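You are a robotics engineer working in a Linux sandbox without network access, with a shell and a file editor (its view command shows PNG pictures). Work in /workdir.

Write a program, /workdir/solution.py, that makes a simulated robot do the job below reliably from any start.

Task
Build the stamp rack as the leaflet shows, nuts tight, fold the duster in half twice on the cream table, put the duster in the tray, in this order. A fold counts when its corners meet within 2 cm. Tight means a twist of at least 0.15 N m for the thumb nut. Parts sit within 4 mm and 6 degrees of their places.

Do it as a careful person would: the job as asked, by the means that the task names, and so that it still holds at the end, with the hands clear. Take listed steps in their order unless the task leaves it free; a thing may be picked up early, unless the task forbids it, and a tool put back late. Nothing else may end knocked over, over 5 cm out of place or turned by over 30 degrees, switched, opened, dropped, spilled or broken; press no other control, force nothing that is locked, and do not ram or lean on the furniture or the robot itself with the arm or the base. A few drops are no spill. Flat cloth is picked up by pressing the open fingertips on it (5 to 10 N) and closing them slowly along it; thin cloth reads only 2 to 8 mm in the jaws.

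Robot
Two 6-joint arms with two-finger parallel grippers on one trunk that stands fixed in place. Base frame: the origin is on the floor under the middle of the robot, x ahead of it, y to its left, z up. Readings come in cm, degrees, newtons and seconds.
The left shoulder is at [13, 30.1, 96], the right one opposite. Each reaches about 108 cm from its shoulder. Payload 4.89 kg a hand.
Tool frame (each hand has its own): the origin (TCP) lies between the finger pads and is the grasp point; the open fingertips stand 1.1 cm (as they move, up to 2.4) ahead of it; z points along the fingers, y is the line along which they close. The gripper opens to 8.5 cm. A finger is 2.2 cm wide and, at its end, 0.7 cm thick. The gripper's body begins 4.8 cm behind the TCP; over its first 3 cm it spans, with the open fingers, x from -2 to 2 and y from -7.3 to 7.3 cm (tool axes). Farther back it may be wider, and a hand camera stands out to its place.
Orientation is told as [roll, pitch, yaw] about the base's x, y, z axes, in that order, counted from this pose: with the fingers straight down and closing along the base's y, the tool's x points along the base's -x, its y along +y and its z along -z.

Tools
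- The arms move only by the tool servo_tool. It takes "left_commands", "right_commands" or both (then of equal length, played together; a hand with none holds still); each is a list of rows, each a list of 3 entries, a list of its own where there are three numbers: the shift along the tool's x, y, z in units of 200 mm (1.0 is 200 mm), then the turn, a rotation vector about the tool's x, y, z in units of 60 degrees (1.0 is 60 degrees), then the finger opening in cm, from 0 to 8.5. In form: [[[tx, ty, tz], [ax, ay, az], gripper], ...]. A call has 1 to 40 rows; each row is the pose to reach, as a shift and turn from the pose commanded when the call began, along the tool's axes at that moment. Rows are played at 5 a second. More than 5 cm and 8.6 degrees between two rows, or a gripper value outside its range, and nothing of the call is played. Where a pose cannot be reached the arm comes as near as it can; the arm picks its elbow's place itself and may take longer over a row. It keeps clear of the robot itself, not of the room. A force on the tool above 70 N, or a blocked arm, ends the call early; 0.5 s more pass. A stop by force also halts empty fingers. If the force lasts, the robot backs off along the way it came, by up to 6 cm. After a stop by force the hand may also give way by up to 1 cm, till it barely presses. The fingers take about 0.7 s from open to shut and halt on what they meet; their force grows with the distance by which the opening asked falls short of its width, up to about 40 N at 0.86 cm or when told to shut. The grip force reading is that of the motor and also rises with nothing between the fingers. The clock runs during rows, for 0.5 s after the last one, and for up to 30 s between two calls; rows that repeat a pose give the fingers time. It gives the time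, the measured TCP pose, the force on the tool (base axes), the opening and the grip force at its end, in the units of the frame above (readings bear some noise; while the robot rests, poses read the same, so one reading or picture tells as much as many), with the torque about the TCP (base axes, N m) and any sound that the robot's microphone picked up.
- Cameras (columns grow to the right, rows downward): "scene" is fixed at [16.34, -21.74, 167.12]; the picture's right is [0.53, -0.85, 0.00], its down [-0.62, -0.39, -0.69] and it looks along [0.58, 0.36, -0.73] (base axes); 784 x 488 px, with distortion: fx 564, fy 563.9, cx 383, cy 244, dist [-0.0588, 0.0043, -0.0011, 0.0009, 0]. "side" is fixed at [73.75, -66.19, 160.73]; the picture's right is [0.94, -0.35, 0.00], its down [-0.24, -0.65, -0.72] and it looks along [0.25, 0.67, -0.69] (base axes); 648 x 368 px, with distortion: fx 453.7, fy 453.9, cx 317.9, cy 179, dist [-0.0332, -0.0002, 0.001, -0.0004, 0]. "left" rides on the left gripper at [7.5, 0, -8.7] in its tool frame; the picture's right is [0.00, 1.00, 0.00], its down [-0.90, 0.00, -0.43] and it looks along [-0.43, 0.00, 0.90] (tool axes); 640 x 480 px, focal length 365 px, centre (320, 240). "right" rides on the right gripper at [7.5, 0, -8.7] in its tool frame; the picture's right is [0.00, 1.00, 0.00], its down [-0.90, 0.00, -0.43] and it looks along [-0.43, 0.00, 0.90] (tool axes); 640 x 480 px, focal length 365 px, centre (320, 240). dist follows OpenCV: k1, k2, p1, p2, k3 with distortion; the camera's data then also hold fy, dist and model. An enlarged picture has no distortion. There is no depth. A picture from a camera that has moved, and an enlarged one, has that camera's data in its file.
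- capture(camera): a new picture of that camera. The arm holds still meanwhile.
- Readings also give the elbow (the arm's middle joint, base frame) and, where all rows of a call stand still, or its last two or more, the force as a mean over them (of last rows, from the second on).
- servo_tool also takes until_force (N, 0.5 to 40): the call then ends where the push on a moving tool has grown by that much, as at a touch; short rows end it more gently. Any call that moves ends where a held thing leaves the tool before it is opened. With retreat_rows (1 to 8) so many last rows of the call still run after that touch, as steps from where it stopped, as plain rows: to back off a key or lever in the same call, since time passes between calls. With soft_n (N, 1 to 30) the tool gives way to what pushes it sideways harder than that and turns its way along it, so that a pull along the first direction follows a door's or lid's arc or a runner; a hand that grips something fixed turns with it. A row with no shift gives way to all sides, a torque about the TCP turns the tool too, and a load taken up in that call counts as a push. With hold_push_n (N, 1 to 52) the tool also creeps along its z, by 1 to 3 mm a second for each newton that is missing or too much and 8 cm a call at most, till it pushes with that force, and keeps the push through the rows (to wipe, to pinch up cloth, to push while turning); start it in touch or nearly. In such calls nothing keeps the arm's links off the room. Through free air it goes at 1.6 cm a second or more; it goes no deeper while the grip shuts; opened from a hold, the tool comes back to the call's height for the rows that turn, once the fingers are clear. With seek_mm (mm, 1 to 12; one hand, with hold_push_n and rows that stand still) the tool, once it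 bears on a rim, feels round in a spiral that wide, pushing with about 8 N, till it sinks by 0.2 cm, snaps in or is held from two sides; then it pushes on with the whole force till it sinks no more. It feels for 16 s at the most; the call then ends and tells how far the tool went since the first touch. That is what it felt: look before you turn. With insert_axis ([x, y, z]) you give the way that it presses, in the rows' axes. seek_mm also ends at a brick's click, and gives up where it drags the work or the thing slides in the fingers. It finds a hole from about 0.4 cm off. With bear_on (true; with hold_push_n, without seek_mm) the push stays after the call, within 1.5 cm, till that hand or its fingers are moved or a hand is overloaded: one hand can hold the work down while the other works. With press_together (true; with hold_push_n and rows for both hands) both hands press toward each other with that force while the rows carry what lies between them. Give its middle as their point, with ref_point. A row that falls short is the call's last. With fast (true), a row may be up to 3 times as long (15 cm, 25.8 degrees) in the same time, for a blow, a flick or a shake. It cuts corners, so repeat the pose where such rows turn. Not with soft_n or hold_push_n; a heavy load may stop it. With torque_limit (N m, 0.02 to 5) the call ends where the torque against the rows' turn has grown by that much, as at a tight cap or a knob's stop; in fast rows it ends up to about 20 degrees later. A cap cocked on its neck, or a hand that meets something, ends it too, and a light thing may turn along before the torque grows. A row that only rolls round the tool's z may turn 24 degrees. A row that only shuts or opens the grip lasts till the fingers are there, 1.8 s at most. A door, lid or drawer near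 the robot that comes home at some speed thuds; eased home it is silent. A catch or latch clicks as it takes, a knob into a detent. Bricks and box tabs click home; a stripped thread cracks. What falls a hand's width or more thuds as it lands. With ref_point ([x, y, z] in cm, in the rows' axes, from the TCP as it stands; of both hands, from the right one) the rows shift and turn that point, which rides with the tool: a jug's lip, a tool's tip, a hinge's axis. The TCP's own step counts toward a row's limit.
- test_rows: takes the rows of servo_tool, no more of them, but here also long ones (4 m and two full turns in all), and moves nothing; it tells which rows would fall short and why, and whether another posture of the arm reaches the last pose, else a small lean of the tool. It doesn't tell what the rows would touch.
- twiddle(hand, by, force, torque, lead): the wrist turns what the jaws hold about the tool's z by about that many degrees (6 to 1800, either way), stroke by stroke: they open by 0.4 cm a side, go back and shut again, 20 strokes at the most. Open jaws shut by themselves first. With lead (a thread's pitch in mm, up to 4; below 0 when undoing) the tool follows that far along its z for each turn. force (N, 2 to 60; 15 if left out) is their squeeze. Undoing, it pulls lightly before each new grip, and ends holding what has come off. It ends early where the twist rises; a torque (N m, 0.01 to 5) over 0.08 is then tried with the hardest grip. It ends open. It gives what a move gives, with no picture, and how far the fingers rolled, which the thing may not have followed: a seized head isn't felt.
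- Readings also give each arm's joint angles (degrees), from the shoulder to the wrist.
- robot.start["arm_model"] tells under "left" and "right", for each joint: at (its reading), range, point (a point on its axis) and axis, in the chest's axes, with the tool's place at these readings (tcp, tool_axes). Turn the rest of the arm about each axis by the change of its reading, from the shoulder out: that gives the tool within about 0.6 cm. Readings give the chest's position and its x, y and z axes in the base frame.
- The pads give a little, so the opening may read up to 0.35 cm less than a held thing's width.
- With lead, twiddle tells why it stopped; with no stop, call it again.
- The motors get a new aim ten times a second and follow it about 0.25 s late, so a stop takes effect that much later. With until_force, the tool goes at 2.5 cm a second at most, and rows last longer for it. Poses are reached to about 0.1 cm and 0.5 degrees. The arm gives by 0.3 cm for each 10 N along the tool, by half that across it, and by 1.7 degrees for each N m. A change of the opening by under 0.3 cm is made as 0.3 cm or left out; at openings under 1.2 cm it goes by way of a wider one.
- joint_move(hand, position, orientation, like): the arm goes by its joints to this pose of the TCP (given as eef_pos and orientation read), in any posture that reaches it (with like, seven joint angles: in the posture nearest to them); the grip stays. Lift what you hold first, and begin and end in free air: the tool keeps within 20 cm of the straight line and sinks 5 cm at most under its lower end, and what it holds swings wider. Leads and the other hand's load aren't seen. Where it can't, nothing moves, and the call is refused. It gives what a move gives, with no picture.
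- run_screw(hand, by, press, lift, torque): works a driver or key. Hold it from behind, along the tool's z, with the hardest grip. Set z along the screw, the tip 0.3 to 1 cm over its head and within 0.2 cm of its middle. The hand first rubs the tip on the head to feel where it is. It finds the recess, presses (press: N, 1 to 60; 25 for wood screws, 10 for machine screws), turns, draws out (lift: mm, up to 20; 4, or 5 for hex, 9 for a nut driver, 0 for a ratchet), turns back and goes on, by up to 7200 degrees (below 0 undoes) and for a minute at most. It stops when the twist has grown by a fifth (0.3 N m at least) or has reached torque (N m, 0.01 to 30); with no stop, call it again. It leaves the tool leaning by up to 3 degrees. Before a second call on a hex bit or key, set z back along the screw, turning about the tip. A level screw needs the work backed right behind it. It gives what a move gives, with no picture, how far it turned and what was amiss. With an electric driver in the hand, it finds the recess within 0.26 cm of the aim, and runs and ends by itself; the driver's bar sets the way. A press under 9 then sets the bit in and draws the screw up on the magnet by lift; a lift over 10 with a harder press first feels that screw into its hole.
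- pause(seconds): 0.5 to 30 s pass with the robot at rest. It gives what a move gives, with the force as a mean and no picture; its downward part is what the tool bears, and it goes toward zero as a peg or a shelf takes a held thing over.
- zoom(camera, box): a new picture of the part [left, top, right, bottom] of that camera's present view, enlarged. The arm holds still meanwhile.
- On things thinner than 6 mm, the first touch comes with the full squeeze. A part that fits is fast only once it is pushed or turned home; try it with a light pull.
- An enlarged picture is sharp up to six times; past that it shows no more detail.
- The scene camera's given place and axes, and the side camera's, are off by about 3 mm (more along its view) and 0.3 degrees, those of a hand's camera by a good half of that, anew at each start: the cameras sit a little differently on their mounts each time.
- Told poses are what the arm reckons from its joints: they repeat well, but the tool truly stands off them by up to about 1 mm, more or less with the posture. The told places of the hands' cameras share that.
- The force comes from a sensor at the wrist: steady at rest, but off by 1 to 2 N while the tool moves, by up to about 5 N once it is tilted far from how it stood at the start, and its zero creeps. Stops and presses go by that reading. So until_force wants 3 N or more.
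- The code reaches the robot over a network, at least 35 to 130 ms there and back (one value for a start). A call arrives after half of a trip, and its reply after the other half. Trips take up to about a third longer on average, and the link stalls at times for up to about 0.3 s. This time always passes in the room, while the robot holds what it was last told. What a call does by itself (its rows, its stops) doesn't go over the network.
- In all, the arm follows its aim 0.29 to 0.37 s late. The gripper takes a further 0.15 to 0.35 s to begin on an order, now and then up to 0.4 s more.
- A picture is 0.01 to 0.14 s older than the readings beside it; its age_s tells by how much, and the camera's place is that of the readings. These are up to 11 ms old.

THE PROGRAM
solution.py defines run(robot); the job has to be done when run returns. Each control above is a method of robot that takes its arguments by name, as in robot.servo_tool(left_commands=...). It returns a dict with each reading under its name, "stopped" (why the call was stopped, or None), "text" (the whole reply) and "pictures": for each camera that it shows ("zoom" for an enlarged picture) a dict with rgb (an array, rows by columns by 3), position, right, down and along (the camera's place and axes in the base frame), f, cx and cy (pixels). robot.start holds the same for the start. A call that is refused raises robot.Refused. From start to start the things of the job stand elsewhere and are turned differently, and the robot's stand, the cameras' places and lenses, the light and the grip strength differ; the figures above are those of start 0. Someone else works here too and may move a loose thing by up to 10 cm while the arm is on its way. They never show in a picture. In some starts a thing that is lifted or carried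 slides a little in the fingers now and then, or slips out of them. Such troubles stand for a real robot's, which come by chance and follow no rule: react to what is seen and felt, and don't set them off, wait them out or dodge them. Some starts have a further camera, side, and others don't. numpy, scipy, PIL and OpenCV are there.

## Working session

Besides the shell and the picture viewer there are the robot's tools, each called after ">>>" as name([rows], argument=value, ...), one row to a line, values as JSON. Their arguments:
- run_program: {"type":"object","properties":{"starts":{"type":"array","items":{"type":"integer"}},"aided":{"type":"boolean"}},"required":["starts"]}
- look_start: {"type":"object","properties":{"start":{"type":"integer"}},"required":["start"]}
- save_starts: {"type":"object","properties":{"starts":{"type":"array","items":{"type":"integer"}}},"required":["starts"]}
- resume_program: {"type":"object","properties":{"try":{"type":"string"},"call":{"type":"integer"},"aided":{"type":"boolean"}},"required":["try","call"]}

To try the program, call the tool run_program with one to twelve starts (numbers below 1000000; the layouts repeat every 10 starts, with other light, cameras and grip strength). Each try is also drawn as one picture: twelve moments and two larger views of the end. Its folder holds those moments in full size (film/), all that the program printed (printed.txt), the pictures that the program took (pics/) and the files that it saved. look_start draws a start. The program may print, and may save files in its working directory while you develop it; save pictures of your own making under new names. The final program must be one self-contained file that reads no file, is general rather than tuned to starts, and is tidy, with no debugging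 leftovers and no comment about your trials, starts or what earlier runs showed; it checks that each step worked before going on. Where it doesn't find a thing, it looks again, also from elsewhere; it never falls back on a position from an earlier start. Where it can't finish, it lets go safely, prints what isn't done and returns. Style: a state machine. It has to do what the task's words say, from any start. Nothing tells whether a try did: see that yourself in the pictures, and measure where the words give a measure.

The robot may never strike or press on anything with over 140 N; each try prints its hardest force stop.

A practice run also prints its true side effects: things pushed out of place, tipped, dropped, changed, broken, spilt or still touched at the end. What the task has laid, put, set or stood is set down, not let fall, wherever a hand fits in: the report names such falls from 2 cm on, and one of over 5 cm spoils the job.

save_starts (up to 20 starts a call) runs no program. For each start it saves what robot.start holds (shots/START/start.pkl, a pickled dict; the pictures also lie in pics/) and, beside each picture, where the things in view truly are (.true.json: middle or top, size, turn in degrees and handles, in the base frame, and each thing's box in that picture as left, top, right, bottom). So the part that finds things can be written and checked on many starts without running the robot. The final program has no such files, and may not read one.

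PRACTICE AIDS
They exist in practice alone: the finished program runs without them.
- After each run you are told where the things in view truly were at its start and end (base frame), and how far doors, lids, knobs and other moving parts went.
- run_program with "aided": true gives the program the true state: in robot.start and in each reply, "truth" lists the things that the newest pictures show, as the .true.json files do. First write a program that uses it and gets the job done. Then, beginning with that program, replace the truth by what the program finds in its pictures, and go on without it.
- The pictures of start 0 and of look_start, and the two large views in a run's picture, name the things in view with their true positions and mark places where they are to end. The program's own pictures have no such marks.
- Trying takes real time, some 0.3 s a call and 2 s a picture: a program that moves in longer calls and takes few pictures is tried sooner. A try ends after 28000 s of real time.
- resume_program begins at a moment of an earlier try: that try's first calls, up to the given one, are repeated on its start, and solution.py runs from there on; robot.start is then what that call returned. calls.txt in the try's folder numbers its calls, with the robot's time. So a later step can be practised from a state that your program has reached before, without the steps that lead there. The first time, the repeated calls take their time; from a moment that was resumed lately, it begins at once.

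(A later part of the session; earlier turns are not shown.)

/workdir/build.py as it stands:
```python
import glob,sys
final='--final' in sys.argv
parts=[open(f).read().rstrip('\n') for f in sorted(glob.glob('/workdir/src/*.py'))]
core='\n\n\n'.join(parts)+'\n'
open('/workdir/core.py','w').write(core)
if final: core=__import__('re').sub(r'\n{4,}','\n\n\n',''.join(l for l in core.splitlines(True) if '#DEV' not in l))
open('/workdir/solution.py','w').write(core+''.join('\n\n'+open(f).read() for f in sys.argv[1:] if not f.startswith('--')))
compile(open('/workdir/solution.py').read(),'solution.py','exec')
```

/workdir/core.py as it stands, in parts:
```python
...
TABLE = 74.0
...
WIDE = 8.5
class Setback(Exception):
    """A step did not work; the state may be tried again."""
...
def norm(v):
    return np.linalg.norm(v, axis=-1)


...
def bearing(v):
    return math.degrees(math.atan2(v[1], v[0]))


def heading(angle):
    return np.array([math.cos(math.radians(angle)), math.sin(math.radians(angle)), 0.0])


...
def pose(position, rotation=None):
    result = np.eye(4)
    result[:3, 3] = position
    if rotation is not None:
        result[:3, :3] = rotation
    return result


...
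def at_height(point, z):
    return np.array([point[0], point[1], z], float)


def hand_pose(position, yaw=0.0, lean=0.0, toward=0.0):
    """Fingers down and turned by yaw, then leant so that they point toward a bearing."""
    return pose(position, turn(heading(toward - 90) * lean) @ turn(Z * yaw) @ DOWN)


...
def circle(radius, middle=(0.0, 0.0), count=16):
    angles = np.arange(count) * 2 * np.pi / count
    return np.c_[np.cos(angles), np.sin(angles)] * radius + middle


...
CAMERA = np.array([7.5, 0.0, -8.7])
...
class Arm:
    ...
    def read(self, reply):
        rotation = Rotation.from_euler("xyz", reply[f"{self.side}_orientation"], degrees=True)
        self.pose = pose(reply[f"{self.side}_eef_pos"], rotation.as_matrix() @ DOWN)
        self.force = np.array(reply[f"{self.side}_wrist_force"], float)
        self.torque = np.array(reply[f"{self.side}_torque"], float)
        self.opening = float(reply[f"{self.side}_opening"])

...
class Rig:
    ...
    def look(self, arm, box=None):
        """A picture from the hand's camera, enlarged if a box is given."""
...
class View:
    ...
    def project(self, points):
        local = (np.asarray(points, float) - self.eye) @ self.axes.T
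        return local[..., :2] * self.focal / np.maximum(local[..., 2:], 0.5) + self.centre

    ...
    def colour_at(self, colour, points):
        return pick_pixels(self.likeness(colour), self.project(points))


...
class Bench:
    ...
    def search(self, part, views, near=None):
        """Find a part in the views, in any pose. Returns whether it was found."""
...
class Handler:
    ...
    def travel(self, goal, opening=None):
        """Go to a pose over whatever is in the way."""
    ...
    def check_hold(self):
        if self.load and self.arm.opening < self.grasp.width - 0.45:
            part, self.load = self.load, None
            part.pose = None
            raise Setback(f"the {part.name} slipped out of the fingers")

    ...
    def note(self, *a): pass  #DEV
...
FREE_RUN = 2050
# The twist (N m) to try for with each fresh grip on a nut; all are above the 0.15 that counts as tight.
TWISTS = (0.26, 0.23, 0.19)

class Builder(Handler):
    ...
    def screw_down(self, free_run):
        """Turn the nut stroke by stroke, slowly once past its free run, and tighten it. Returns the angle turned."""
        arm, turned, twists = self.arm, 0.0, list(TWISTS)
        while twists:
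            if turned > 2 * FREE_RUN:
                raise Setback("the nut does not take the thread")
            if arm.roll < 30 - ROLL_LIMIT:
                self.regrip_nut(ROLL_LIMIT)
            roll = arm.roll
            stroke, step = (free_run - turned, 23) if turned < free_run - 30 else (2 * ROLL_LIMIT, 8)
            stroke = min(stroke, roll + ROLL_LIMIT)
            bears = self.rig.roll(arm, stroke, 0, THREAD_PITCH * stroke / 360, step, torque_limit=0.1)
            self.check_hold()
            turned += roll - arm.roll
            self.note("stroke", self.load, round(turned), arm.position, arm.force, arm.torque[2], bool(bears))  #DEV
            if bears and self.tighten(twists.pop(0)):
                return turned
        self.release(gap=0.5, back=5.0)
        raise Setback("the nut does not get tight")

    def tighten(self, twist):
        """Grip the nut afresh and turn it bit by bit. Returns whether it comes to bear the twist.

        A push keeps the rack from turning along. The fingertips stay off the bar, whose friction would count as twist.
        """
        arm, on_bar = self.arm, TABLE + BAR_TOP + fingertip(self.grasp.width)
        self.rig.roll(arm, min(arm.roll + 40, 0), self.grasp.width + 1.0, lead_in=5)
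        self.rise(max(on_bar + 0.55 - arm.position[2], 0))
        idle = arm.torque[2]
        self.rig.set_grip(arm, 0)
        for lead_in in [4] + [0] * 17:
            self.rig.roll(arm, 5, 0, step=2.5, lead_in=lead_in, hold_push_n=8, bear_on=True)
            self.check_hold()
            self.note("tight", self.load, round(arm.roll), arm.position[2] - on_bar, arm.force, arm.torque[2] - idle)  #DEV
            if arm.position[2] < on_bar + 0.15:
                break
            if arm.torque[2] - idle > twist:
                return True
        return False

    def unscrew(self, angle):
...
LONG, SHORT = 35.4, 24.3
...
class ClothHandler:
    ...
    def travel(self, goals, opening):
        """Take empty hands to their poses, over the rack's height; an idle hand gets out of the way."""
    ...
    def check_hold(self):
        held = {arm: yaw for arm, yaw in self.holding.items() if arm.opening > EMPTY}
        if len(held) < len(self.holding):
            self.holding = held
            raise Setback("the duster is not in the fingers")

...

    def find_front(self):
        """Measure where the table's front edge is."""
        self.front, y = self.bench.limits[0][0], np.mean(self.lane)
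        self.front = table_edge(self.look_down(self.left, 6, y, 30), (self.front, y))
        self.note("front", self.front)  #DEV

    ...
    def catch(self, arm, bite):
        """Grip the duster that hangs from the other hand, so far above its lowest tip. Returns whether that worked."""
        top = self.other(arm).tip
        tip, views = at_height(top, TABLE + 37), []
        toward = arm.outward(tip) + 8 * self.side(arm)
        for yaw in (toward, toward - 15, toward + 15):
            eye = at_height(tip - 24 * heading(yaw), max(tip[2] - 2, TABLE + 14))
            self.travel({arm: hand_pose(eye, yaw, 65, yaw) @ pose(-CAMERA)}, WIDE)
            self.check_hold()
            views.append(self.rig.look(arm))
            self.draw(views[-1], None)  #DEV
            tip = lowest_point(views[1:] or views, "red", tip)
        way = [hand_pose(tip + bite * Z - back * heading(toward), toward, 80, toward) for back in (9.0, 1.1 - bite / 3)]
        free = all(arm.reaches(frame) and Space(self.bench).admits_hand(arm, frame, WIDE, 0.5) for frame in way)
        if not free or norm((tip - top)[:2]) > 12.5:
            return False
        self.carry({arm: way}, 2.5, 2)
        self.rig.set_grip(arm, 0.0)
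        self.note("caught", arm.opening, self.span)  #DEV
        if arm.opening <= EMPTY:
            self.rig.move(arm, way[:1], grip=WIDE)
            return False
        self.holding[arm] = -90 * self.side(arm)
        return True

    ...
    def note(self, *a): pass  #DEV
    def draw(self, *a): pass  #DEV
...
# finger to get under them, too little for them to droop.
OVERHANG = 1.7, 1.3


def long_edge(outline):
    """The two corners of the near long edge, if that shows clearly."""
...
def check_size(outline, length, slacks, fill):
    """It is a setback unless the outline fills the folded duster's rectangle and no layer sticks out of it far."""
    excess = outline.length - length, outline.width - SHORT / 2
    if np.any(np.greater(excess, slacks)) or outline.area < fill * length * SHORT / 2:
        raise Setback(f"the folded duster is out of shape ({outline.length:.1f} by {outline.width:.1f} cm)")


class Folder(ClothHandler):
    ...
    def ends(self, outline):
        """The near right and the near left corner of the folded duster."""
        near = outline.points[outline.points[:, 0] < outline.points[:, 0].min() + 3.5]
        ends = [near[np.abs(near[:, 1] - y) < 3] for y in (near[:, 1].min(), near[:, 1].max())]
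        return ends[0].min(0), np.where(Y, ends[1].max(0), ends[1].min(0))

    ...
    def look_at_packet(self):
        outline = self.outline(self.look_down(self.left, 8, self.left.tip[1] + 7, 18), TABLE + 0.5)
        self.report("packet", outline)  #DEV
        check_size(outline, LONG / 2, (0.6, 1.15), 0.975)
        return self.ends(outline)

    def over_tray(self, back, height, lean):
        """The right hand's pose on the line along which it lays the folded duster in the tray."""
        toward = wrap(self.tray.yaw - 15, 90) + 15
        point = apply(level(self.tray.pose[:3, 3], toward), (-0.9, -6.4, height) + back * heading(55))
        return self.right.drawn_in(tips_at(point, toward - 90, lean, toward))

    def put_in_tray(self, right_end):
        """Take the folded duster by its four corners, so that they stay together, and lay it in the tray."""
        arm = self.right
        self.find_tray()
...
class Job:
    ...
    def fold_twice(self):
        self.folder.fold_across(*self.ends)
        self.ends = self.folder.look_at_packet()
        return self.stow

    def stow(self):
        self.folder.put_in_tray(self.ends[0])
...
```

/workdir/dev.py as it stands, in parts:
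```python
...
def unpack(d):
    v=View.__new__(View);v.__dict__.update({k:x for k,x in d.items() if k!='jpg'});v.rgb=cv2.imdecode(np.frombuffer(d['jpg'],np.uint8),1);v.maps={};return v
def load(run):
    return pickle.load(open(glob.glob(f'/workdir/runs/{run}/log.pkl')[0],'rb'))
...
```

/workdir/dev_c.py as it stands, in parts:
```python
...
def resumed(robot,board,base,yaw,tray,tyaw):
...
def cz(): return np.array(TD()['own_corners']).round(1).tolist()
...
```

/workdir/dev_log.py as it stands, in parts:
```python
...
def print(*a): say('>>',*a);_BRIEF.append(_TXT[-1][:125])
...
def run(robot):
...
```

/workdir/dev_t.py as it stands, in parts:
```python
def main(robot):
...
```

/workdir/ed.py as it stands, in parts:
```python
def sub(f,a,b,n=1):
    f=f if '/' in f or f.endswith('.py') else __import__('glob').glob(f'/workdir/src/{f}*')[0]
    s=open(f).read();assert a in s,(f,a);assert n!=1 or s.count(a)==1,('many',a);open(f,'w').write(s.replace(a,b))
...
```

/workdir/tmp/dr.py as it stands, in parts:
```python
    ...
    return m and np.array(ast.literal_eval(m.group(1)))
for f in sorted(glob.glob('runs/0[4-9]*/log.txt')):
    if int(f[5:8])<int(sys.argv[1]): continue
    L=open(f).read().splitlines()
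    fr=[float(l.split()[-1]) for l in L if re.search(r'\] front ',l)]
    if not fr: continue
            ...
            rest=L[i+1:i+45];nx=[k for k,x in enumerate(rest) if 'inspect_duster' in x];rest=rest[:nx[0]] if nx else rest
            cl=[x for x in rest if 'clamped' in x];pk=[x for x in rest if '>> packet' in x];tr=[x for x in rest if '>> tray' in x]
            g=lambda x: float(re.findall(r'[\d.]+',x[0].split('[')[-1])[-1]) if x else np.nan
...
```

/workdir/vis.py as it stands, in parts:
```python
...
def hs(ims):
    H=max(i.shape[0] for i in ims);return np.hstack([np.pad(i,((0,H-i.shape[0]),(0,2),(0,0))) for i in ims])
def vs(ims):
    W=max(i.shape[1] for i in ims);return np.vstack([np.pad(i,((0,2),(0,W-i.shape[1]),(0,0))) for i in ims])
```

```bash
cd /workdir && cat src/75_outline.py && cat dev.py cs.py && sed -n 1,110p src/30_vision.py
```

```text
# ---------------------------------------------------------------- silhouettes

# inward: the direction that halves the angle; sharpness: by how much the outline turns right at the point.
Tip = namedtuple("Tip", "point inward angle sharpness")


def silhouette(view, colour, others=()):
    """The pixels round the largest thing of a colour, other parts of a like colour left out."""
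    mask = (view.likeness(colour) > 0.5).astype(np.uint8) * view.clear
    for part in others:
        hull = view.project(apply(part.pose, part.shape.hull))
        cv2.fillConvexPoly(mask, cv2.convexHull(hull.round().astype(np.int32)), 0)
    mask = cv2.morphologyEx(mask, cv2.MORPH_CLOSE, np.ones((3, 3), np.uint8))
    contours = cv2.findContours(mask, cv2.RETR_EXTERNAL, cv2.CHAIN_APPROX_NONE)[0]
    contour = max(contours, key=cv2.contourArea, default=None)
    if contour is None or cv2.contourArea(contour) < 600:
        raise Setback(f"nothing large and {colour} is in sight")
    return np.r_[contour[:, 0], contour[:1, 0]]


def lowest_point(views, colour, guess):
    """The lowest point of a thing that hangs before the cameras; the guess fills in what they cannot tell."""
    weight = np.diag([1e-3, 1e-3, 0.0])
    total = weight @ guess
    for view in views:
        rays = unit(view.rays(silhouette(view, colour)))
        ray = unit(rays[rays[:, 2] < rays[:, 2].min() + 0.006].mean(0))
        off_ray = np.eye(3) - np.outer(ray, ray)
        weight, total = weight + off_ray, total + off_ray @ view.eye
    return np.linalg.solve(weight, total)


class Outline:
    """The silhouette of the largest thing of a colour in a view, laid onto a level plane."""

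    PITCH = 0.1

    def __init__(self, view, colour, z, others=()):
        ring = view.onto(silhouette(view, colour, others), z)
        run = np.r_[0, np.cumsum(norm(np.diff(ring, axis=0)))]
        ring = np.column_stack([np.interp(np.arange(0, run[-1], self.PITCH), run, column) for column in ring.T])
        self.points = gaussian_filter1d(ring, 1.0, axis=0, mode="wrap")
        self.free = pick_pixels(cv2.erode(view.clear, np.ones((7, 7), np.uint8)), view.project(self.points)) > 0
        self.polygon = self.points[:, :2].astype(np.float32)
        self.area = cv2.contourArea(self.polygon)
        (x, y), sides, angle = cv2.minAreaRect(self.polygon)
        self.length, self.width = max(sides), min(sides)
        self.frame = level((x, y, z), wrap(angle + 90 * (sides[0] > sides[1]), 180))

    def depth(self, point):
        """How far inside the silhouette a point is (below zero: outside)."""
        return cv2.pointPolygonTest(self.polygon, (float(point[0]), float(point[1])), True)

    def legs(self, length):
        return [unit(np.roll(self.points, side * round(length / self.PITCH), 0) - self.points) for side in (1, -1)]

    @cached_property
    def tips(self):
        """The places where the outline comes to a point."""
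        wide, close = (np.degrees(np.arccos(np.clip((a * b).sum(1), -1, 1))) for a, b in map(self.legs, (2.5, 0.7)))
        inward, blunt = unit(sum(self.legs(4.0))), wide + 0.5 * close
        peaks = np.flatnonzero((blunt == -maximum_filter1d(-blunt, 41, mode="wrap")) & (wide < 150) & self.free)
        return [Tip(self.points[k], inward[k], wide[k], 180 - close[k])
                for k in peaks if self.depth(self.points[k] + inward[k]) > 0]

    def tip_near(self, point, within):
        tips = [tip for tip in self.tips if norm((tip.point - point)[:2]) < within]
        if not tips:
            raise Setback("the duster's corner is no longer where it was")
        return min(tips, key=lambda tip: norm((tip.point - point)[:2]) + tip.angle / 40)

    def corner_pairs(self, shortest, longest, bluntest=122):
        """The pairs of roughly square tips that are so far apart, the left one first."""
        corners = sorted((tip for tip in self.tips if 62 < tip.angle < bluntest), key=lambda tip: -tip.point[1])
        return [(a, b) for a, b in itertools.combinations(corners, 2) if shortest < norm(a.point - b.point) < longest]

    def bend(self, a, b):
        """Where the outline between two tips is farthest from the straight line, and how far that is."""
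        first, last = sorted(np.argmin(norm(self.points - tip.point)) for tip in (a, b))
        arc = min(self.points[first:last + 1], np.r_[self.points[last:], self.points[:first + 1]], key=len)
        distances = segment_distance(arc, a.point, b.point)
        return arc[distances.argmax()], distances.max()

    def across(self, a, b):
        """The direction that leads squarely from the line between two tips into the silhouette."""
        normal = unit(cross(Z, b.point - a.point))
        return normal * np.sign(normal @ (self.frame[:3, 3] - a.point))


def hem_strength(view, start, direction):
    """How clearly the edge of a layer of cloth shows on the layer under it, from a point in about a direction."""
    along, aside = np.arange(0.6, 7, 0.05)[:, None, None], np.arange(-1.2, 1.21, 0.04)[:, None]
    strengths = []
    for angle in bearing(direction) + np.arange(-15, 16, 2):
        points = start + along * heading(angle) + aside * heading(angle + 90)
        profile = np.log(pick_pixels(view.image[..., 0], view.project(points)) + 0.02).mean(0)
        strengths.append(np.abs(gaussian_filter1d(profile, 1.5) - gaussian_filter1d(profile, 6))[18:-18].max())
    return max(strengths)


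def table_edge(view, guess):
    """How far ahead of the robot the table's top begins; the guess is a point near that edge."""
    xs, ys = np.meshgrid(guess[0] + np.arange(-11, 11, 0.05), guess[1] + np.arange(-25, 25, 0.5), indexing="ij")
    points = np.stack([xs, ys, np.full(xs.shape, TABLE)], -1)
    brightness = np.log(pick_pixels(view.image, view.project(points)).min(-1) + 0.1)
    steps = np.median(gaussian_filter1d(brightness, 3, axis=0, order=1) * view.shows(points - X), axis=1)
    return xs[steps.argmax(), 0]


def find_square(view, colour, side, guess, within):
    """The level pose of a square thing near a guessed one, and the share of it that shows."""
    steps = np.arange(-within - side / 2, within + side / 2, side / 63)
    local = np.stack([*np.meshgrid(steps, steps), np.zeros((len(steps),) * 2)], -1)
    found = []
    for angle in range(-45, 45, 3):
        frame = guess @ level((0, 0, 0), angle)
        points = apply(frame, local)
        votes = view.shows(points) * (view.colour_at(colour, points) - view.colour_at("table", points))
        scores = cv2.blur(votes, (63, 63), borderType=cv2.BORDER_CONSTANT) - norm(local) / 1000 - abs(angle) / 5000
        found.append((pose(points.reshape(-1, 3)[scores.argmax()], frame[:3, :3]), scores.max()))
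    return max(found, key=lambda entry: entry[1])
import sys;sys.path.insert(0,'/workdir')
from core import *
import pickle,time,glob
from vis import hs,vs
np.set_printoptions(suppress=True,precision=2,linewidth=170)
def draw(view,items,others=(),sc=1,crop=None,flip=True,gain=1):
    im=np.clip(view.rgb[...,::-1]*float(gain),0,255).astype(np.uint8);x0=y0=0
    if crop is not None:
        P,size,out=crop;c=view.project(P);h=size*view.scale(np.array(P))/2;sc=out/(2*h);x0,y0=c-h
    else: out=None
    M=np.array([[sc,0,-x0*sc],[0,sc,-y0*sc]],float);im=cv2.warpAffine(im,M,(out,out) if out else (int(640*sc),int(480*sc)),flags=cv2.INTER_CUBIC)
    for shape,fr in items:
        e=visible_edges(shape,fr,view,[o for o in others if o.pose is not fr],True)
        for p,o in zip(e.pixels,e.outline): cv2.circle(im,tuple(((p-(x0,y0))*sc).round().astype(int).tolist()),0 if sc<=1 else 1,(0,255,0) if o else(0,255,255),-1)
    return np.ascontiguousarray(im[::-1,::-1]) if flip else im
CAMAX=np.array([[0,1,0],[-0.903,0,-0.43],[-0.43,0,0.903]]);CAMAX=unit(CAMAX)
def tool_of(c):
    R=np.array([c['right'],c['down'],c['along']]).T@CAMAX;u,_,vt=np.linalg.svd(R);R=u@vt
    return pose(c['position']-R@CAMERA,R)
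def W(c,sh=np.zeros(3),op=8.53,white=None): return View(c,tool_of(c),op,sh,white)
def unpack(d):
    v=View.__new__(View);v.__dict__.update({k:x for k,x in d.items() if k!='jpg'});v.rgb=cv2.imdecode(np.frombuffer(d['jpg'],np.uint8),1);v.maps={};return v
def load(run):
    return pickle.load(open(glob.glob(f'/workdir/runs/{run}/log.pkl')[0],'rb'))
def bench_at(e):
    b=Bench();b.heaps=e['heaps']
    for p,f,k in zip(b.parts,e['poses'],e['fitted']): p.pose=None if f is None else f.copy();p.fitted=k
    return b,[unpack(v) for v in e['views']],(None if e['part'] is None else b.parts[e['part']])
ST0=pickle.load(open('/workdir/shots/0/start.pkl','rb'));LEFT=Arm('left',ST0);RIGHT=Arm('right',ST0)
def sheet(items,cols=4,sc=.6,out='/workdir/tmp/a.png'):
    ims=[]
    for run,ns in items:
        L=load(run)
        for n in ns:
            b,views,part=bench_at(L[n])
            for v in views:
                im=draw(v,[(p.shape,p.pose) for p in ([part] if part else b.known())],b.known(),sc=1.01)
                im=cv2.resize(im,None,fx=sc,fy=sc,interpolation=cv2.INTER_AREA);cv2.putText(im,f"{run[-3:]} #{n} {L[n]['label']}",(2,12),0,.45,(0,0,255));ims.append(im)
    cv2.imwrite(out,vs([hs(ims[i:i+cols]) for i in range(0,len(ims),cols)]))
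# python3 cs.py [-cols] 013_50:1,2 013_51:all  -> top-down sheet of logged cloth entries
import sys;sys.path.insert(0,'/workdir')
from dev import *
a=sys.argv[1:];cols=6
if a[0].startswith('-'): cols=int(a[0][1:]);a=a[1:]
S=min(1560//cols,520);ims=[]
def tile(e,name,raw=False):
    t=e['truth']
    if e['label']=='snap':
        im=cv2.imdecode(np.frombuffer(e['jpg'],np.uint8),1);c=e['cam'];m=min(im.shape[:2]);off=(im.shape[1]-m)//2;k=S/m;im=cv2.resize(im[:m,off:off+m],(S,S),interpolation=cv2.INTER_AREA)
        for j,q in enumerate(t['own_corners'] if t else []):
            P=np.array([c['right'],c['down'],c['along']])@(np.array(q)-c['position']);cv2.circle(im,tuple(((P[:2]/P[2]*c['f']+(c['cx']-off,c['cy']))*k).astype(int).tolist()),2,[(0,255,0),(0,255,255),(255,255,255),(0,0,0)][j],-1)
    elif e['label']=='scene':
        im=cv2.imdecode(np.frombuffer(e['jpg'],np.uint8),1);c=e['cam']
        P=np.array([c['right'],c['down'],c['along']])@((np.array(t['centre']) if t else np.array([75,20,80]))-c['position']);u=P[:2]/P[2]*c['f']+(c['cx'],c['cy']);k=S/(52*c['f']/P[2])
        im=cv2.warpAffine(im,np.array([[k,0,S/2-k*u[0]],[0,k,S/2-k*u[1]]]),(S,S),flags=cv2.INTER_CUBIC)
    else:
        v=unpack(e['views'][0]);o=e['outline']
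        if o is None or raw or v.eye[2]<100:
            k=S/640;im=cv2.copyMakeBorder(cv2.resize(v.rgb[::-1,::-1,::-1],None,fx=k,fy=k,interpolation=cv2.INTER_AREA),0,S,0,0,0)[:S,:S].copy();px=lambda q:tuple((((639,479)-v.project(q))*k).astype(int).tolist())
        else:
            c=(o.min(0)+o.max(0))/2;w=max(np.ptp(o,axis=0).max()+5,24);k=S/w
            g=np.stack(np.meshgrid(*[w/2-np.arange(S)/k]*2,indexing='ij'),-1);P=np.concatenate([g+c[:2],np.full((S,S,1),c[2])],-1)
            im=np.ascontiguousarray(pick_pixels(v.rgb,v.project(P))[...,::-1])
            def px(q): q=v.onto(v.project(q),c[2]);return int((w/2-q[1]+c[1])*k),int((w/2-q[0]+c[0])*k)
        for p,i,an,sh in e['tips']:
            if an<125: cv2.line(im,px(p),px(p-1.5*i),(255,0,0),1)
        if o is not None:
            for q in o[::4]: cv2.circle(im,px(q),0,(255,255,0),-1)
        for j,q in enumerate(t['own_corners'] if t else []): cv2.circle(im,px(q),2,[(0,255,0),(0,255,255),(255,255,255),(0,0,0)][j],-1)
    cv2.putText(im,name,(2,11),0,.4,(0,0,255));return im
for x in a:
    r,ns=x.split(':');L=load(r.replace('_','_start'))
    if ns=='all': ns=[i for i,e in enumerate(L) if e['label'] in('scene','snap') or e['label']=='cloth' and e['outline'] is not None and e['views'][0]['eye'][2]>100]
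    elif ns=='every': ns=range(len(L))
    elif ns=='top': ns=[i for i,e in enumerate(L) if e['label']=='cloth' and e['outline'] is not None and e['views'][0]['eye'][2]>100]
    else: ns=list(map(int,ns.split(',')))
    ims+=[tile(L[n],f"{r.split('_')[1]}#{n}") for n in ns]
cv2.imwrite('/workdir/tmp/a.png',vs([hs(ims[i:i+cols]) for i in range(0,len(ims),cols)]))
# ---------------------------------------------------------------- pictures

# Hue, saturation and brightness relative to the table's white, each as
# (zero below, full from, full to, zero above).
ANY = (-999, -998, 998, 999)
COLOURS = {
    "table": (ANY, (-2, -1, 0.10, 0.16), (0.55, 0.68, 8, 9)),
    "walnut": ((-28, -10, 24, 30), (0.06, 0.12, 0.62, 0.8), (0.04, 0.1, 0.7, 0.85)),
    "oak": ((19, 24, 35, 39), (0.17, 0.25, 0.6, 0.72), (0.18, 0.3, 0.95, 1.15)),
    "beech": ((19, 24, 36, 40), (0.15, 0.23, 0.58, 0.7), (0.25, 0.42, 8, 9)),
    "brass": ((34, 39, 60, 68), (0.3, 0.48, 8, 9), (0.12, 0.22, 8, 9)),
    "bronze": ((14, 22, 60, 68), (0.68, 0.8, 8, 9), (0.04, 0.08, 8, 9)),
    "sheen": ((38, 44, 75, 95), (0.06, 0.12, 8, 9), (1.08, 1.2, 8, 9)),
    "glare": (ANY, ANY, (1.25, 1.35, 8, 9)),
    "black": (ANY, (-2, -1, 0.26, 0.42), (-2, -1, 0.36, 0.52)),
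    "grey": (ANY, (-2, -1, 0.3, 0.45), (-2, -1, 0.7, 0.85)),
    "purple": ((244, 254, 280, 295), (0.1, 0.25, 8, 9), (0.15, 0.3, 8, 9)),
    "blue": ((205, 215, 238, 248), (0.28, 0.42, 8, 9), (0.15, 0.26, 8, 9)),
    "green": ((120, 135, 165, 180), (0.25, 0.38, 8, 9), (0.1, 0.18, 8, 9)),
    "red": ((-25, -14, 7, 12), (0.3, 0.42, 8, 9), (0.18, 0.3, 8, 9)),
}
SHINY = ("brass", "purple")


def table_white(rgb, guess=None):
    """The table's colour in a picture; the guess where too little of it shows."""
    pixels = rgb[::4, ::4].reshape(-1, 3).astype(float) + 1
    relative = pixels if guess is None else pixels / guess
    plain = 1 - relative.min(1) / relative.max(1) < (0.3 if guess is None else 0.09)
    pixels = pixels[plain & (pixels.mean(1) > 105) & (pixels.min(1) < 250)]
    if len(pixels) < 1500:
        return np.full(3, 180.0) if guess is None else guess
    return np.median(pixels[pixels.sum(1) >= np.percentile(pixels.sum(1), 60)], axis=0)


def pick_pixels(image, pixels):
    """The image's values at sub-pixel places of any array shape; zero outside."""
    flat = np.clip(pixels, -9, 9999).astype(np.float32).reshape(-1, 2)
    padded = np.pad(flat, ((0, -len(flat) % 512 + 512), (0, 0))).reshape(-1, 512, 2)
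    values = cv2.remap(image, padded, None, cv2.INTER_LINEAR).reshape(-1, *image.shape[2:])
    return values[:len(flat)].reshape(pixels.shape[:-1] + image.shape[2:])


class View:
    """A picture of a hand's camera, with the geometry to measure in it."""

    def __init__(self, picture, tool, opening, camera_shift, white):
        self.rgb = np.ascontiguousarray(picture["rgb"])
        self.tool, self.opening = tool, opening
        self.eye = apply(tool, CAMERA + camera_shift)
        self.axes = np.array([picture["right"], picture["down"], picture["along"]], float)
        self.focal = float(picture["f"])
        self.centre = np.array([picture["cx"], picture["cy"]]) - 0.5
        self.white = table_white(self.rgb, white)
        self.maps = {}

    @cached_property
    def image(self):
        return cv2.GaussianBlur((self.rgb / self.white).astype(np.float32), (0, 0), 0.8)

    @cached_property
    def clear(self):
        """One where the picture shows the room, zero where the hand is in the way."""
        mask = np.ones(self.rgb.shape[:2], np.uint8)
        for k, (low, high) in enumerate(hand_boxes(round(self.opening, 2))[:11]):
            margin = 0.06 if k < 4 else 0.1
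            corners = self.project(apply(self.tool, box_corners(low - margin, high + margin)))
            cv2.fillConvexPoly(mask, cv2.convexHull(corners.round().astype(np.int32)), 0)
        return cv2.erode(mask, np.ones((5, 5), np.uint8), borderValue=0)

    def project(self, points):
        local = (np.asarray(points, float) - self.eye) @ self.axes.T
        return local[..., :2] * self.focal / np.maximum(local[..., 2:], 0.5) + self.centre

    def scale(self, points):
        """Pixels to the cm at the points."""
        return self.focal / np.maximum((points - self.eye) @ self.axes[2], 0.5)

    def rays(self, pixels):
        return (np.asarray(pixels, float) - self.centre) / self.focal @ self.axes[:2] + self.axes[2]

    def onto(self, pixels, z):
        """Where the rays through the pixels meet a level plane."""
        rays = self.rays(pixels)
        return self.eye + rays * (z - self.eye[2]) / np.minimum(rays[..., 2:], -0.02)

    def shows(self, points):
        return pick_pixels(self.clear, self.project(points)) > 0

    def likeness(self, colour):
        """For each pixel, from 0 to 1, how well it has the named colour."""
        if colour not in self.maps:
            hsv = cv2.cvtColor(self.image, cv2.COLOR_RGB2HSV)
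            hsv[..., 0] = (hsv[..., 0] + 50) % 360 - 50
            result = np.ones(hsv.shape[:2], np.float32)
            for channel, (a, b, c, d) in zip(cv2.split(hsv), COLOURS[colour]):
                result *= np.clip(np.minimum((channel - a) / (b - a), (d - channel) / (d - c)), 0, 1)
            if colour == "brass":
                result = np.maximum.reduce([result, *map(self.likeness, ("bronze", "sheen", "glare"))])
            if colour in SHINY:
                result = np.maximum(result, binary_fill_holes(result > 0.4))
            self.maps[colour] = result
        return self.maps[colour]

    def colour_at(self, colour, points):
        return pick_pixels(self.likeness(colour), self.project(points))


def lettering(view, band):
    """For each upright line of points round a coloured body, the share of it that thin pale strokes cover."""
```

```bash
cd /workdir && export PYTHONPATH=$PYTHONPATH:/workdir && cat > tmp/pk.py <<'EOF'
from dev import *
import re
S=[]
for f in sorted(glob.glob('runs/0[4-9]*/log.txt')):
    if int(f[5:8]) not in (47,50,64): continue
    T=open(f).read().splitlines();L=load(f.split('/')[1])
    fr=[float(l.split()[-1]) for l in T if re.search(r'\] front ',l)]
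    for i,l in enumerate(T):
        if '>> packet' in l and 'stow' in T[i+1]:
            n=int(re.search(r'#(\d+)',T[i-1]).group(1))
            if n+2>=len(L): continue
            c=np.array(L[n]['truth']['own_corners']);gap=max(norm(a-b) for a,b in itertools.combinations(c,2))
            S.append(dict(name=f[5:8]+'_'+f[14:17],top=L[n],side=L[n+2],gap=gap,c=c,front=fr[0]))
S.sort(key=lambda s:-s['gap']);pickle.dump(S,open('tmp/pk.pkl','wb'))
ims=[]
for s in S:
    v=unpack(s['side']['views'][0]);im=np.ascontiguousarray(v.rgb[::-1,::-1,::-1])
    for q in s['c']: cv2.circle(im,tuple(((639,479)-v.project(q)).astype(int).tolist()),2,(0,255,0),-1)
    im=im[30:290,230:490].copy();cv2.putText(im,f"{s['name']} {s['gap']:.1f}",(2,12),0,.45,(0,255,255));ims.append(im)
    o=np.argsort(s['c'][:,2]);print(s['name'],f"{s['gap']:.1f}",(s['c'][o]-(s['front'],s['c'][:,1].min(),74)).round(1).tolist())
cv2.imwrite('tmp/a.png',vs([hs(ims[i:i+6]) for i in range(0,len(ims),6)]))
EOF
python3 tmp/pk.py
```

```text
047_164 4.6 [[-0.9, 0.0, -1.0], [-2.1, 0.8, 0.2], [-1.0, 1.1, 0.9], [2.2, 2.0, 1.1]]
050_176 3.8 [[-1.3, 0.1, -0.7], [-1.5, 0.5, -0.5], [-0.6, 0.0, 0.4], [0.2, 1.8, 2.3]]
064_203 3.3 [[-1.4, 0.5, 0.1], [-0.8, 0.0, 0.1], [-1.5, 0.4, 0.2], [0.9, 0.6, 2.5]]
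050_177 2.7 [[-1.3, 0.4, 0.1], [-1.0, 0.0, 0.1], [-0.4, 0.1, 0.1], [-0.3, 0.7, 2.6]]
047_160 2.3 [[-0.1, 1.1, -1.2], [-0.9, 0.0, -0.9], [-1.4, 0.4, 0.5], [-0.8, 0.1, 0.7]]
047_167 2.2 [[-0.3, 0.0, 0.1], [0.0, 0.3, 0.4], [-1.2, 1.2, 0.4], [-0.4, 0.6, 2.2]]
047_162 2.2 [[-0.9, 1.6, -0.3], [-0.3, 0.0, 0.0], [-1.0, 1.8, 1.0], [-0.5, 1.0, 1.2]]
050_178 2.1 [[0.1, 0.0, 0.1], [-0.8, 0.3, 0.1], [-0.4, 1.0, 0.4], [-1.4, 1.3, 0.7]]
047_165 2.0 [[-0.2, 0.5, 0.1], [-0.9, 0.0, 0.7], [-0.4, 1.1, 1.1], [-1.0, 1.5, 1.6]]
050_172 1.9 [[-1.7, 0.2, -0.2], [-1.1, 1.6, 0.1], [-1.3, 0.3, 0.2], [-1.0, 0.0, 1.1]]
047_163 1.7 [[0.2, 0.1, 0.1], [-0.5, 0.3, 0.2], [-0.5, 0.0, 0.3], [-1.4, 0.5, 0.6]]
050_179 1.7 [[-0.9, 0.9, -0.5], [-1.2, 0.1, 0.7], [-1.0, 0.5, 0.8], [-0.2, 0.0, 0.8]]
050_178 1.7 [[0.4, 0.6, 0.1], [-0.6, 0.0, 0.6], [-0.1, 0.9, 0.7], [0.3, 0.9, 1.7]]
050_180 1.7 [[-0.9, 0.0, 0.0], [-1.0, 0.0, 0.2], [-0.8, 0.2, 0.6], [-1.3, 0.2, 1.6]]
050_174 1.6 [[-0.5, 0.0, 0.1], [-1.0, 0.2, 0.1], [-0.8, 0.0, 0.6], [-1.1, 0.1, 1.6]]
047_169 1.6 [[-0.1, 0.1, 0.1], [-0.7, 0.0, 0.9], [-0.6, 0.3, 1.1], [-0.9, 0.6, 1.4]]
050_176 1.6 [[-1.0, 0.8, -0.7], [-1.5, 0.0, 0.2], [-1.3, 0.7, 0.3], [-1.2, 0.3, 0.8]]
050_173 1.6 [[-0.7, 0.0, 0.1], [-1.1, 0.2, 0.1], [-1.2, 0.4, 0.7], [-1.4, 0.9, 1.2]]
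047_166 1.5 [[-0.6, 1.3, 0.5], [-1.3, 0.0, 0.8], [-1.5, 0.6, 0.8], [-0.5, 0.1, 1.3]]
064_196 1.5 [[-0.9, 0.0, 0.1], [-0.9, 0.1, 0.3], [-1.2, 0.2, 0.6], [-1.0, 0.4, 1.5]]
050_174 1.5 [[-0.6, 0.0, 0.1], [-1.2, 0.4, 0.2], [-1.0, 0.2, 0.3], [-1.0, 0.1, 1.5]]
064_194 1.4 [[-0.9, 0.0, 0.0], [-1.2, 0.1, 0.2], [-1.1, 0.2, 0.4], [-1.0, 0.7, 1.2]]
050_177 1.4 [[-0.5, 0.0, 0.1], [-1.0, 0.6, 0.3], [-0.7, 0.2, 0.5], [-1.1, 0.6, 1.2]]
064_198 1.4 [[-0.4, 0.0, 0.1], [-1.0, 0.2, 0.1], [-1.1, 0.5, 0.3], [-1.6, 0.5, 0.5]]
050_181 1.3 [[-0.5, 0.0, 0.1], [-1.2, 0.0, 0.4], [-1.2, 0.2, 0.9], [-0.9, 0.6, 1.2]]
047_161 1.3 [[-0.7, 0.8, 0.0], [-1.3, 0.2, 0.2], [-1.4, 0.2, 0.7], [-1.0, 0.0, 1.0]]
047_168 1.3 [[-0.7, 0.0, 0.1], [-1.3, 0.1, 0.2], [-1.3, 0.2, 0.4], [-1.8, 0.3, 0.7]]
064_197 1.3 [[-0.1, 0.5, 0.1], [0.2, 0.0, 0.4], [-1.0, 0.4, 0.6], [-0.2, 0.0, 1.0]]
064_199 1.3 [[-0.5, 0.0, 0.1], [-1.0, 0.1, 0.2], [-0.9, 0.3, 0.4], [-0.9, 0.5, 1.2]]
050_175 1.2 [[0.2, 0.5, 0.1], [-0.8, 0.4, 0.2], [-0.9, 0.3, 0.6], [-0.5, 0.0, 0.6]]
064_201 1.2 [[-0.3, 0.0, 0.1], [-1.0, 0.1, 0.2], [-1.0, 0.1, 0.4], [-1.2, 0.4, 0.7]]
064_195 1.1 [[-0.5, 0.1, 0.1], [-1.2, 0.0, 0.2], [-0.6, 0.1, 0.4], [-1.5, 0.2, 0.6]]
047_170 1.1 [[-0.8, 0.7, -0.1], [-1.4, 0.1, 0.6], [-0.5, 0.0, 0.6], [-1.2, 0.5, 0.7]]
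064_200 1.1 [[-0.3, 0.2, 0.2], [-0.9, 0.1, 0.3], [-0.7, 0.5, 0.4], [-0.1, 0.0, 1.0]]
050_181 1.1 [[-0.8, 0.4, 0.1], [-1.1, 0.2, 0.3], [-1.2, 0.0, 0.4], [-1.5, 0.0, 0.8]]
064_202 0.9 [[-0.4, 0.4, 0.1], [-1.0, 0.1, 0.4], [-0.5, 0.0, 0.5], [-1.1, 0.1, 0.6]]
050_180 0.9 [[-0.9, 0.1, 0.1], [-1.1, 0.0, 0.5], [-1.2, 0.3, 0.6], [-1.4, 0.2, 0.8]]
050_172 0.8 [[-0.5, 0.3, 0.1], [-1.0, 0.4, 0.3], [-0.3, 0.0, 0.5], [-0.6, 0.2, 0.7]]
```

View /workdir/tmp/a.png

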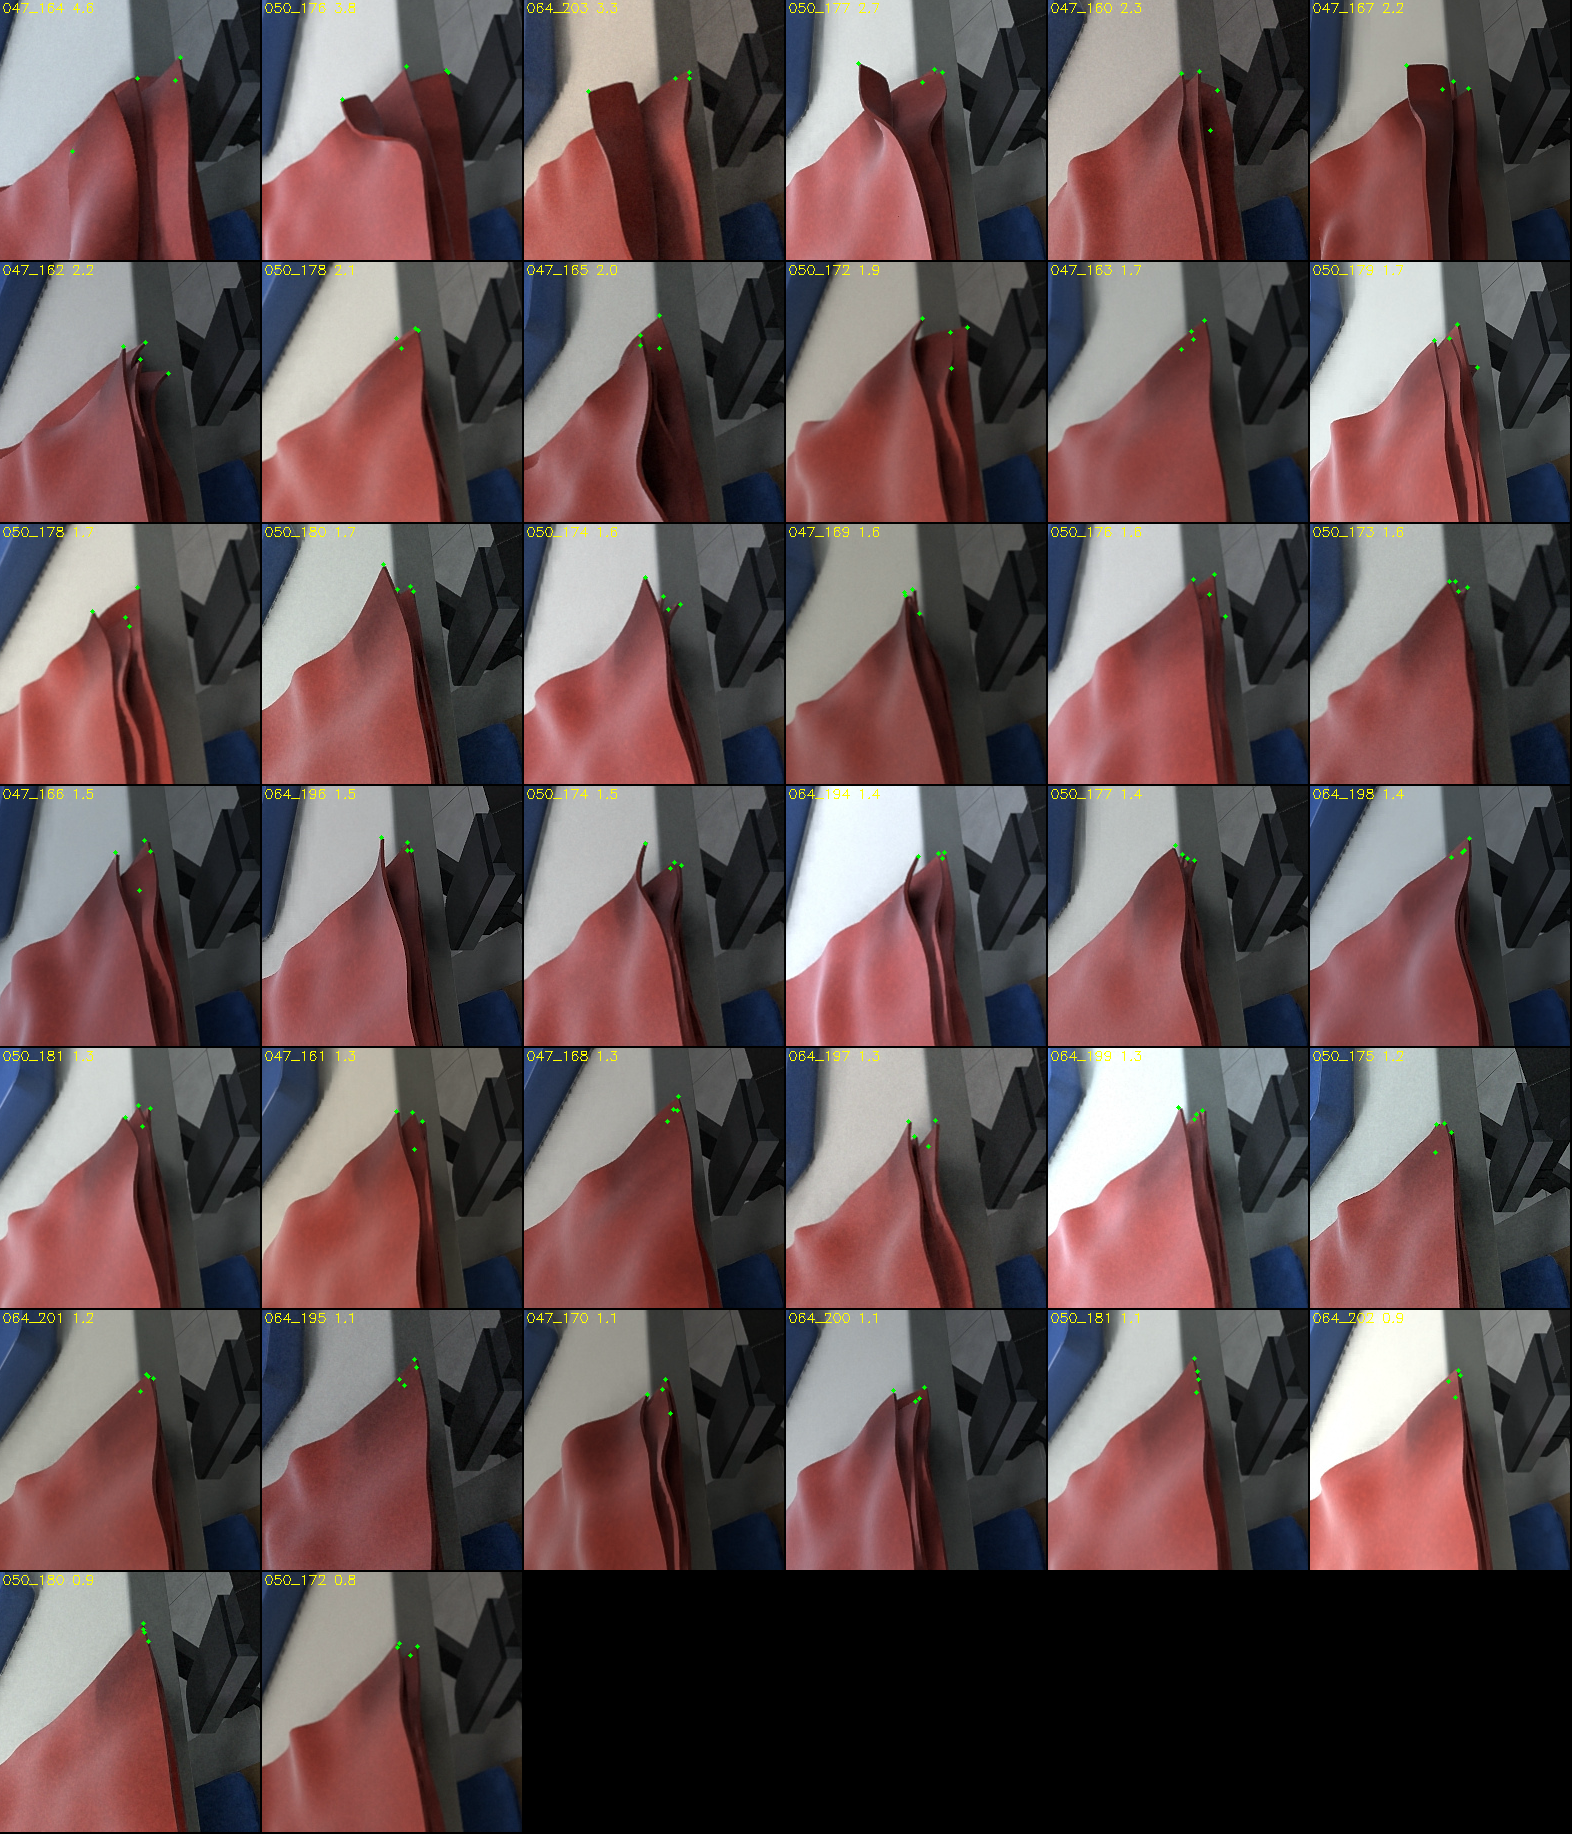

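```bash
cd /workdir && export PYTHONPATH=$PYTHONPATH:/workdir && cp -r src tmp/src064 && cat ed.py dev_g.py dev_t.py && python3 - <<'EOF'
from ed import *
sub('70','''# The twist (N m) to try for with each fresh grip on a nut; all are above the 0.15 that counts as tight.
TWISTS = (0.26, 0.23, 0.19)''','''# The twist (N m) that a nut has to bear, with a margin over the 0.15 that counts as tight, and the twist to try for.
TIGHT, AMPLE = 0.2, 0.26''')
sub('70','''        arm, turned, twists = self.arm, 0.0, list(TWISTS)
        while twists:''','''        arm, turned, tries = self.arm, 0.0, 4
        while tries:''')
sub('70','''            if bears and self.tighten(twists.pop(0)):
                return turned
''','''            if bears and self.tighten() > TIGHT:
                return turned
            tries -= bool(bears)
''')
sub('70','''    def tighten(self, twist):
        """Grip the nut afresh and turn it bit by bit. Returns whether it comes to bear the twist.
''','''    def tighten(self):
        """Grip the nut afresh and turn it till the twist is ample or the fingers slip. Returns the most that it bore.
''')
sub('70','''        idle = arm.torque[2]
''','''        idle, most = arm.torque[2], 0.0
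''')
sub('70','''            if arm.torque[2] - idle > twist:
                return True
        return False
''','''            twist = arm.torque[2] - idle
            most = max(most, twist)
            if most > min(AMPLE, max(TIGHT, twist)):
                break
        return most
''')
sub('85','''        check_size(outline, LONG / 2, (0.6, 1.15), 0.975)
        return self.ends(outline)
''','''        check_size(outline, LONG / 2, (0.6, 1.15), 0.975)
        return self.ends(outline)

    def gape(self, corner):
        """How high the four corners stand over each other, as seen from nearly level with the table's top."""
        yaw, step = -40, 0.05
        view = self.look_level(self.left, at_height(corner - 16 * heading(yaw), TABLE + 3), yaw)
        heights, asides = np.arange(-1.5, 2.5, step)[:, None, None], np.arange(-1.5, 3.0, step)[:, None]
        shades = view.colour_at("red", at_height(corner, TABLE) + heights * Z + asides * heading(yaw + 90))
        self.note("gape", corner, step * (shades.max(1) > 0.5).sum()); self.draw(view, None)  #DEV
        return step * (shades.max(1) > 0.5).sum()
''')
sub('80','''    def find_front(self):''','''    def look_level(self, arm, eye, yaw):
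        """A picture from a point, looking along a bearing."""
        self.travel({arm: hand_pose(eye, yaw, 65, yaw) @ pose(-CAMERA)}, WIDE)
        self.check_hold()
        return self.rig.look(arm)

    def find_front(self):''')
sub('80','''            self.travel({arm: hand_pose(eye, yaw, 65, yaw) @ pose(-CAMERA)}, WIDE)
            self.check_hold()
            views.append(self.rig.look(arm))
''','''            views.append(self.look_level(arm, eye, yaw))
''')
sub('90','''        self.ends = self.folder.look_at_packet()
''','''        self.ends = self.folder.look_at_packet()
        if self.folder.gape(self.ends[0]) > GAPE:
            raise Setback("a corner of the folded duster stands off the others")
''')
sub('85','''OVERHANG = 1.7, 1.3
''','''OVERHANG = 1.7, 1.3
# How high the stack of corners may be for them to meet within 2 cm.
GAPE = 1.9
''')
EOF
grep -n "STATE\|tray \[" runs/050_start177/log.txt | head -3; grep -n "packet" runs/050_start177/log.txt
```

```text
def sub(f,a,b,n=1):
    f=f if '/' in f or f.endswith('.py') else __import__('glob').glob(f'/workdir/src/{f}*')[0]
    s=open(f).read();assert a in s,(f,a);assert n!=1 or s.count(a)==1,('many',a);open(f,'w').write(s.replace(a,b))
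def subdef(f,start,end,new):
    f=__import__('glob').glob(f'/workdir/src/{f}*')[0]
    s=open(f).read();i=s.index(start);j=s.index(end,i+1) if end else len(s);open(f,'w').write(s[:i]+new+s[j:])
def _watch(F,arms):
    if len(arms)<2: return
    for a in arms:
        F.draw(F.rig.look(a),None)
    t=TD()
    if t: c=np.array(t['own_corners']);say('rel',*[(c[norm(c-a.tip).argmin()]-at_height(a.tip,74)).round(1) for a in F.arms])
ClothHandler.watch=_watch
def main(robot):
    SPY.wall=1500
    J=setup(robot);b=J.builder;B=b.bench;ch=b.site()@inverse(B.base.pose)
    for p in B.known():
        if p is not B.board: p.pose=ch@p.pose
    J.leave_rack();J.run(J.measure_table)
def main(robot):
    J=resumed(robot,(74.5,55),(91.5,40.4),10,(78.1,-15.1),-103);F=J.folder;a=F.right;rig=F.rig
    def st(l):
        F.travel({a:hand_pose((72,-20,TABLE+14))},WIDE);F.draw(rig.look(a),None);_bi.print(l,cz(),gaps()[-1])
    st('start')
    inw=heading(-13+45)
    def at(s,h): return tips_at(at_height(c+s*inw,TABLE+0.4+h),32-90)
    for n,force,s in ((8,8,0.6),(30,20,0.6),(20,20,2.0)):
        c=np.array(cz()).mean(0)
        F.travel({a:at(s+1,5)},0.);rig.glide(a,[at(s+1,2.0),at(s,1.0),at(s,0.7)],1.0)
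        rig.play({a:[(a.aim,0.)]*n},hold_push_n=force);say(a.force,a.tip);F.draw(rig.look(a),None);rig.glide(a,[at(s,6)])
        st(f'pressed {n} {force}');F.draw(rig.look_at(a,[c],4),None)
    robot.pause(seconds=10);st('wait')
    for yaw,back,h in ((-13,14,5),(32,14,5)):
        eye=at_height(c,TABLE+h+5)-back*heading(yaw)
        F.travel({a:hand_pose(at_height(c,TABLE+7)-back*heading(yaw),yaw)},WIDE);F.draw(rig.look(a),None)
1:[18 23s] STATE [74.5764428292806, 60.01801460105395, 74.0] [91.04218670797498, 51.81250102159546, 74.0] -3.21
5:[22 31s] tray [79.66 -9.48 76.  ] 3.00 0.99
45:[64 129s] tray [79.39 -9.4  76.  ] 3.00 1.00
137:[157 332s] >> packet 217 17.7x12.7 [0.5 0.6 0.9 2.6 2.7 2.7]
276:[297 641s] >> packet 216 17.8x12.8 [0.5 0.5 0.8 0.9 0.9 1.4]
```

```bash
cd /workdir && export PYTHONPATH=$PYTHONPATH:/workdir && python3 - <<'EOF'
from ed import *
sub('70','if most > min(AMPLE, max(TIGHT, twist)):','if most > AMPLE or most > max(TIGHT, twist):')
open('dev_t.py','w').write('''def main(robot):
    J=resumed(robot,(74.5,60),(91.04,51.81),-3.2,(79.4,-9.4),3);F=J.folder
    e=F.look_at_packet();print('gape',F.gape(e[0]),cz())
    J.undone=J.undone[-2:];J.run(J.set_duster_down)
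''')
EOF
python3 build.py dev_log.py dev_c.py dev_t.py
```

```text
(no output)
```

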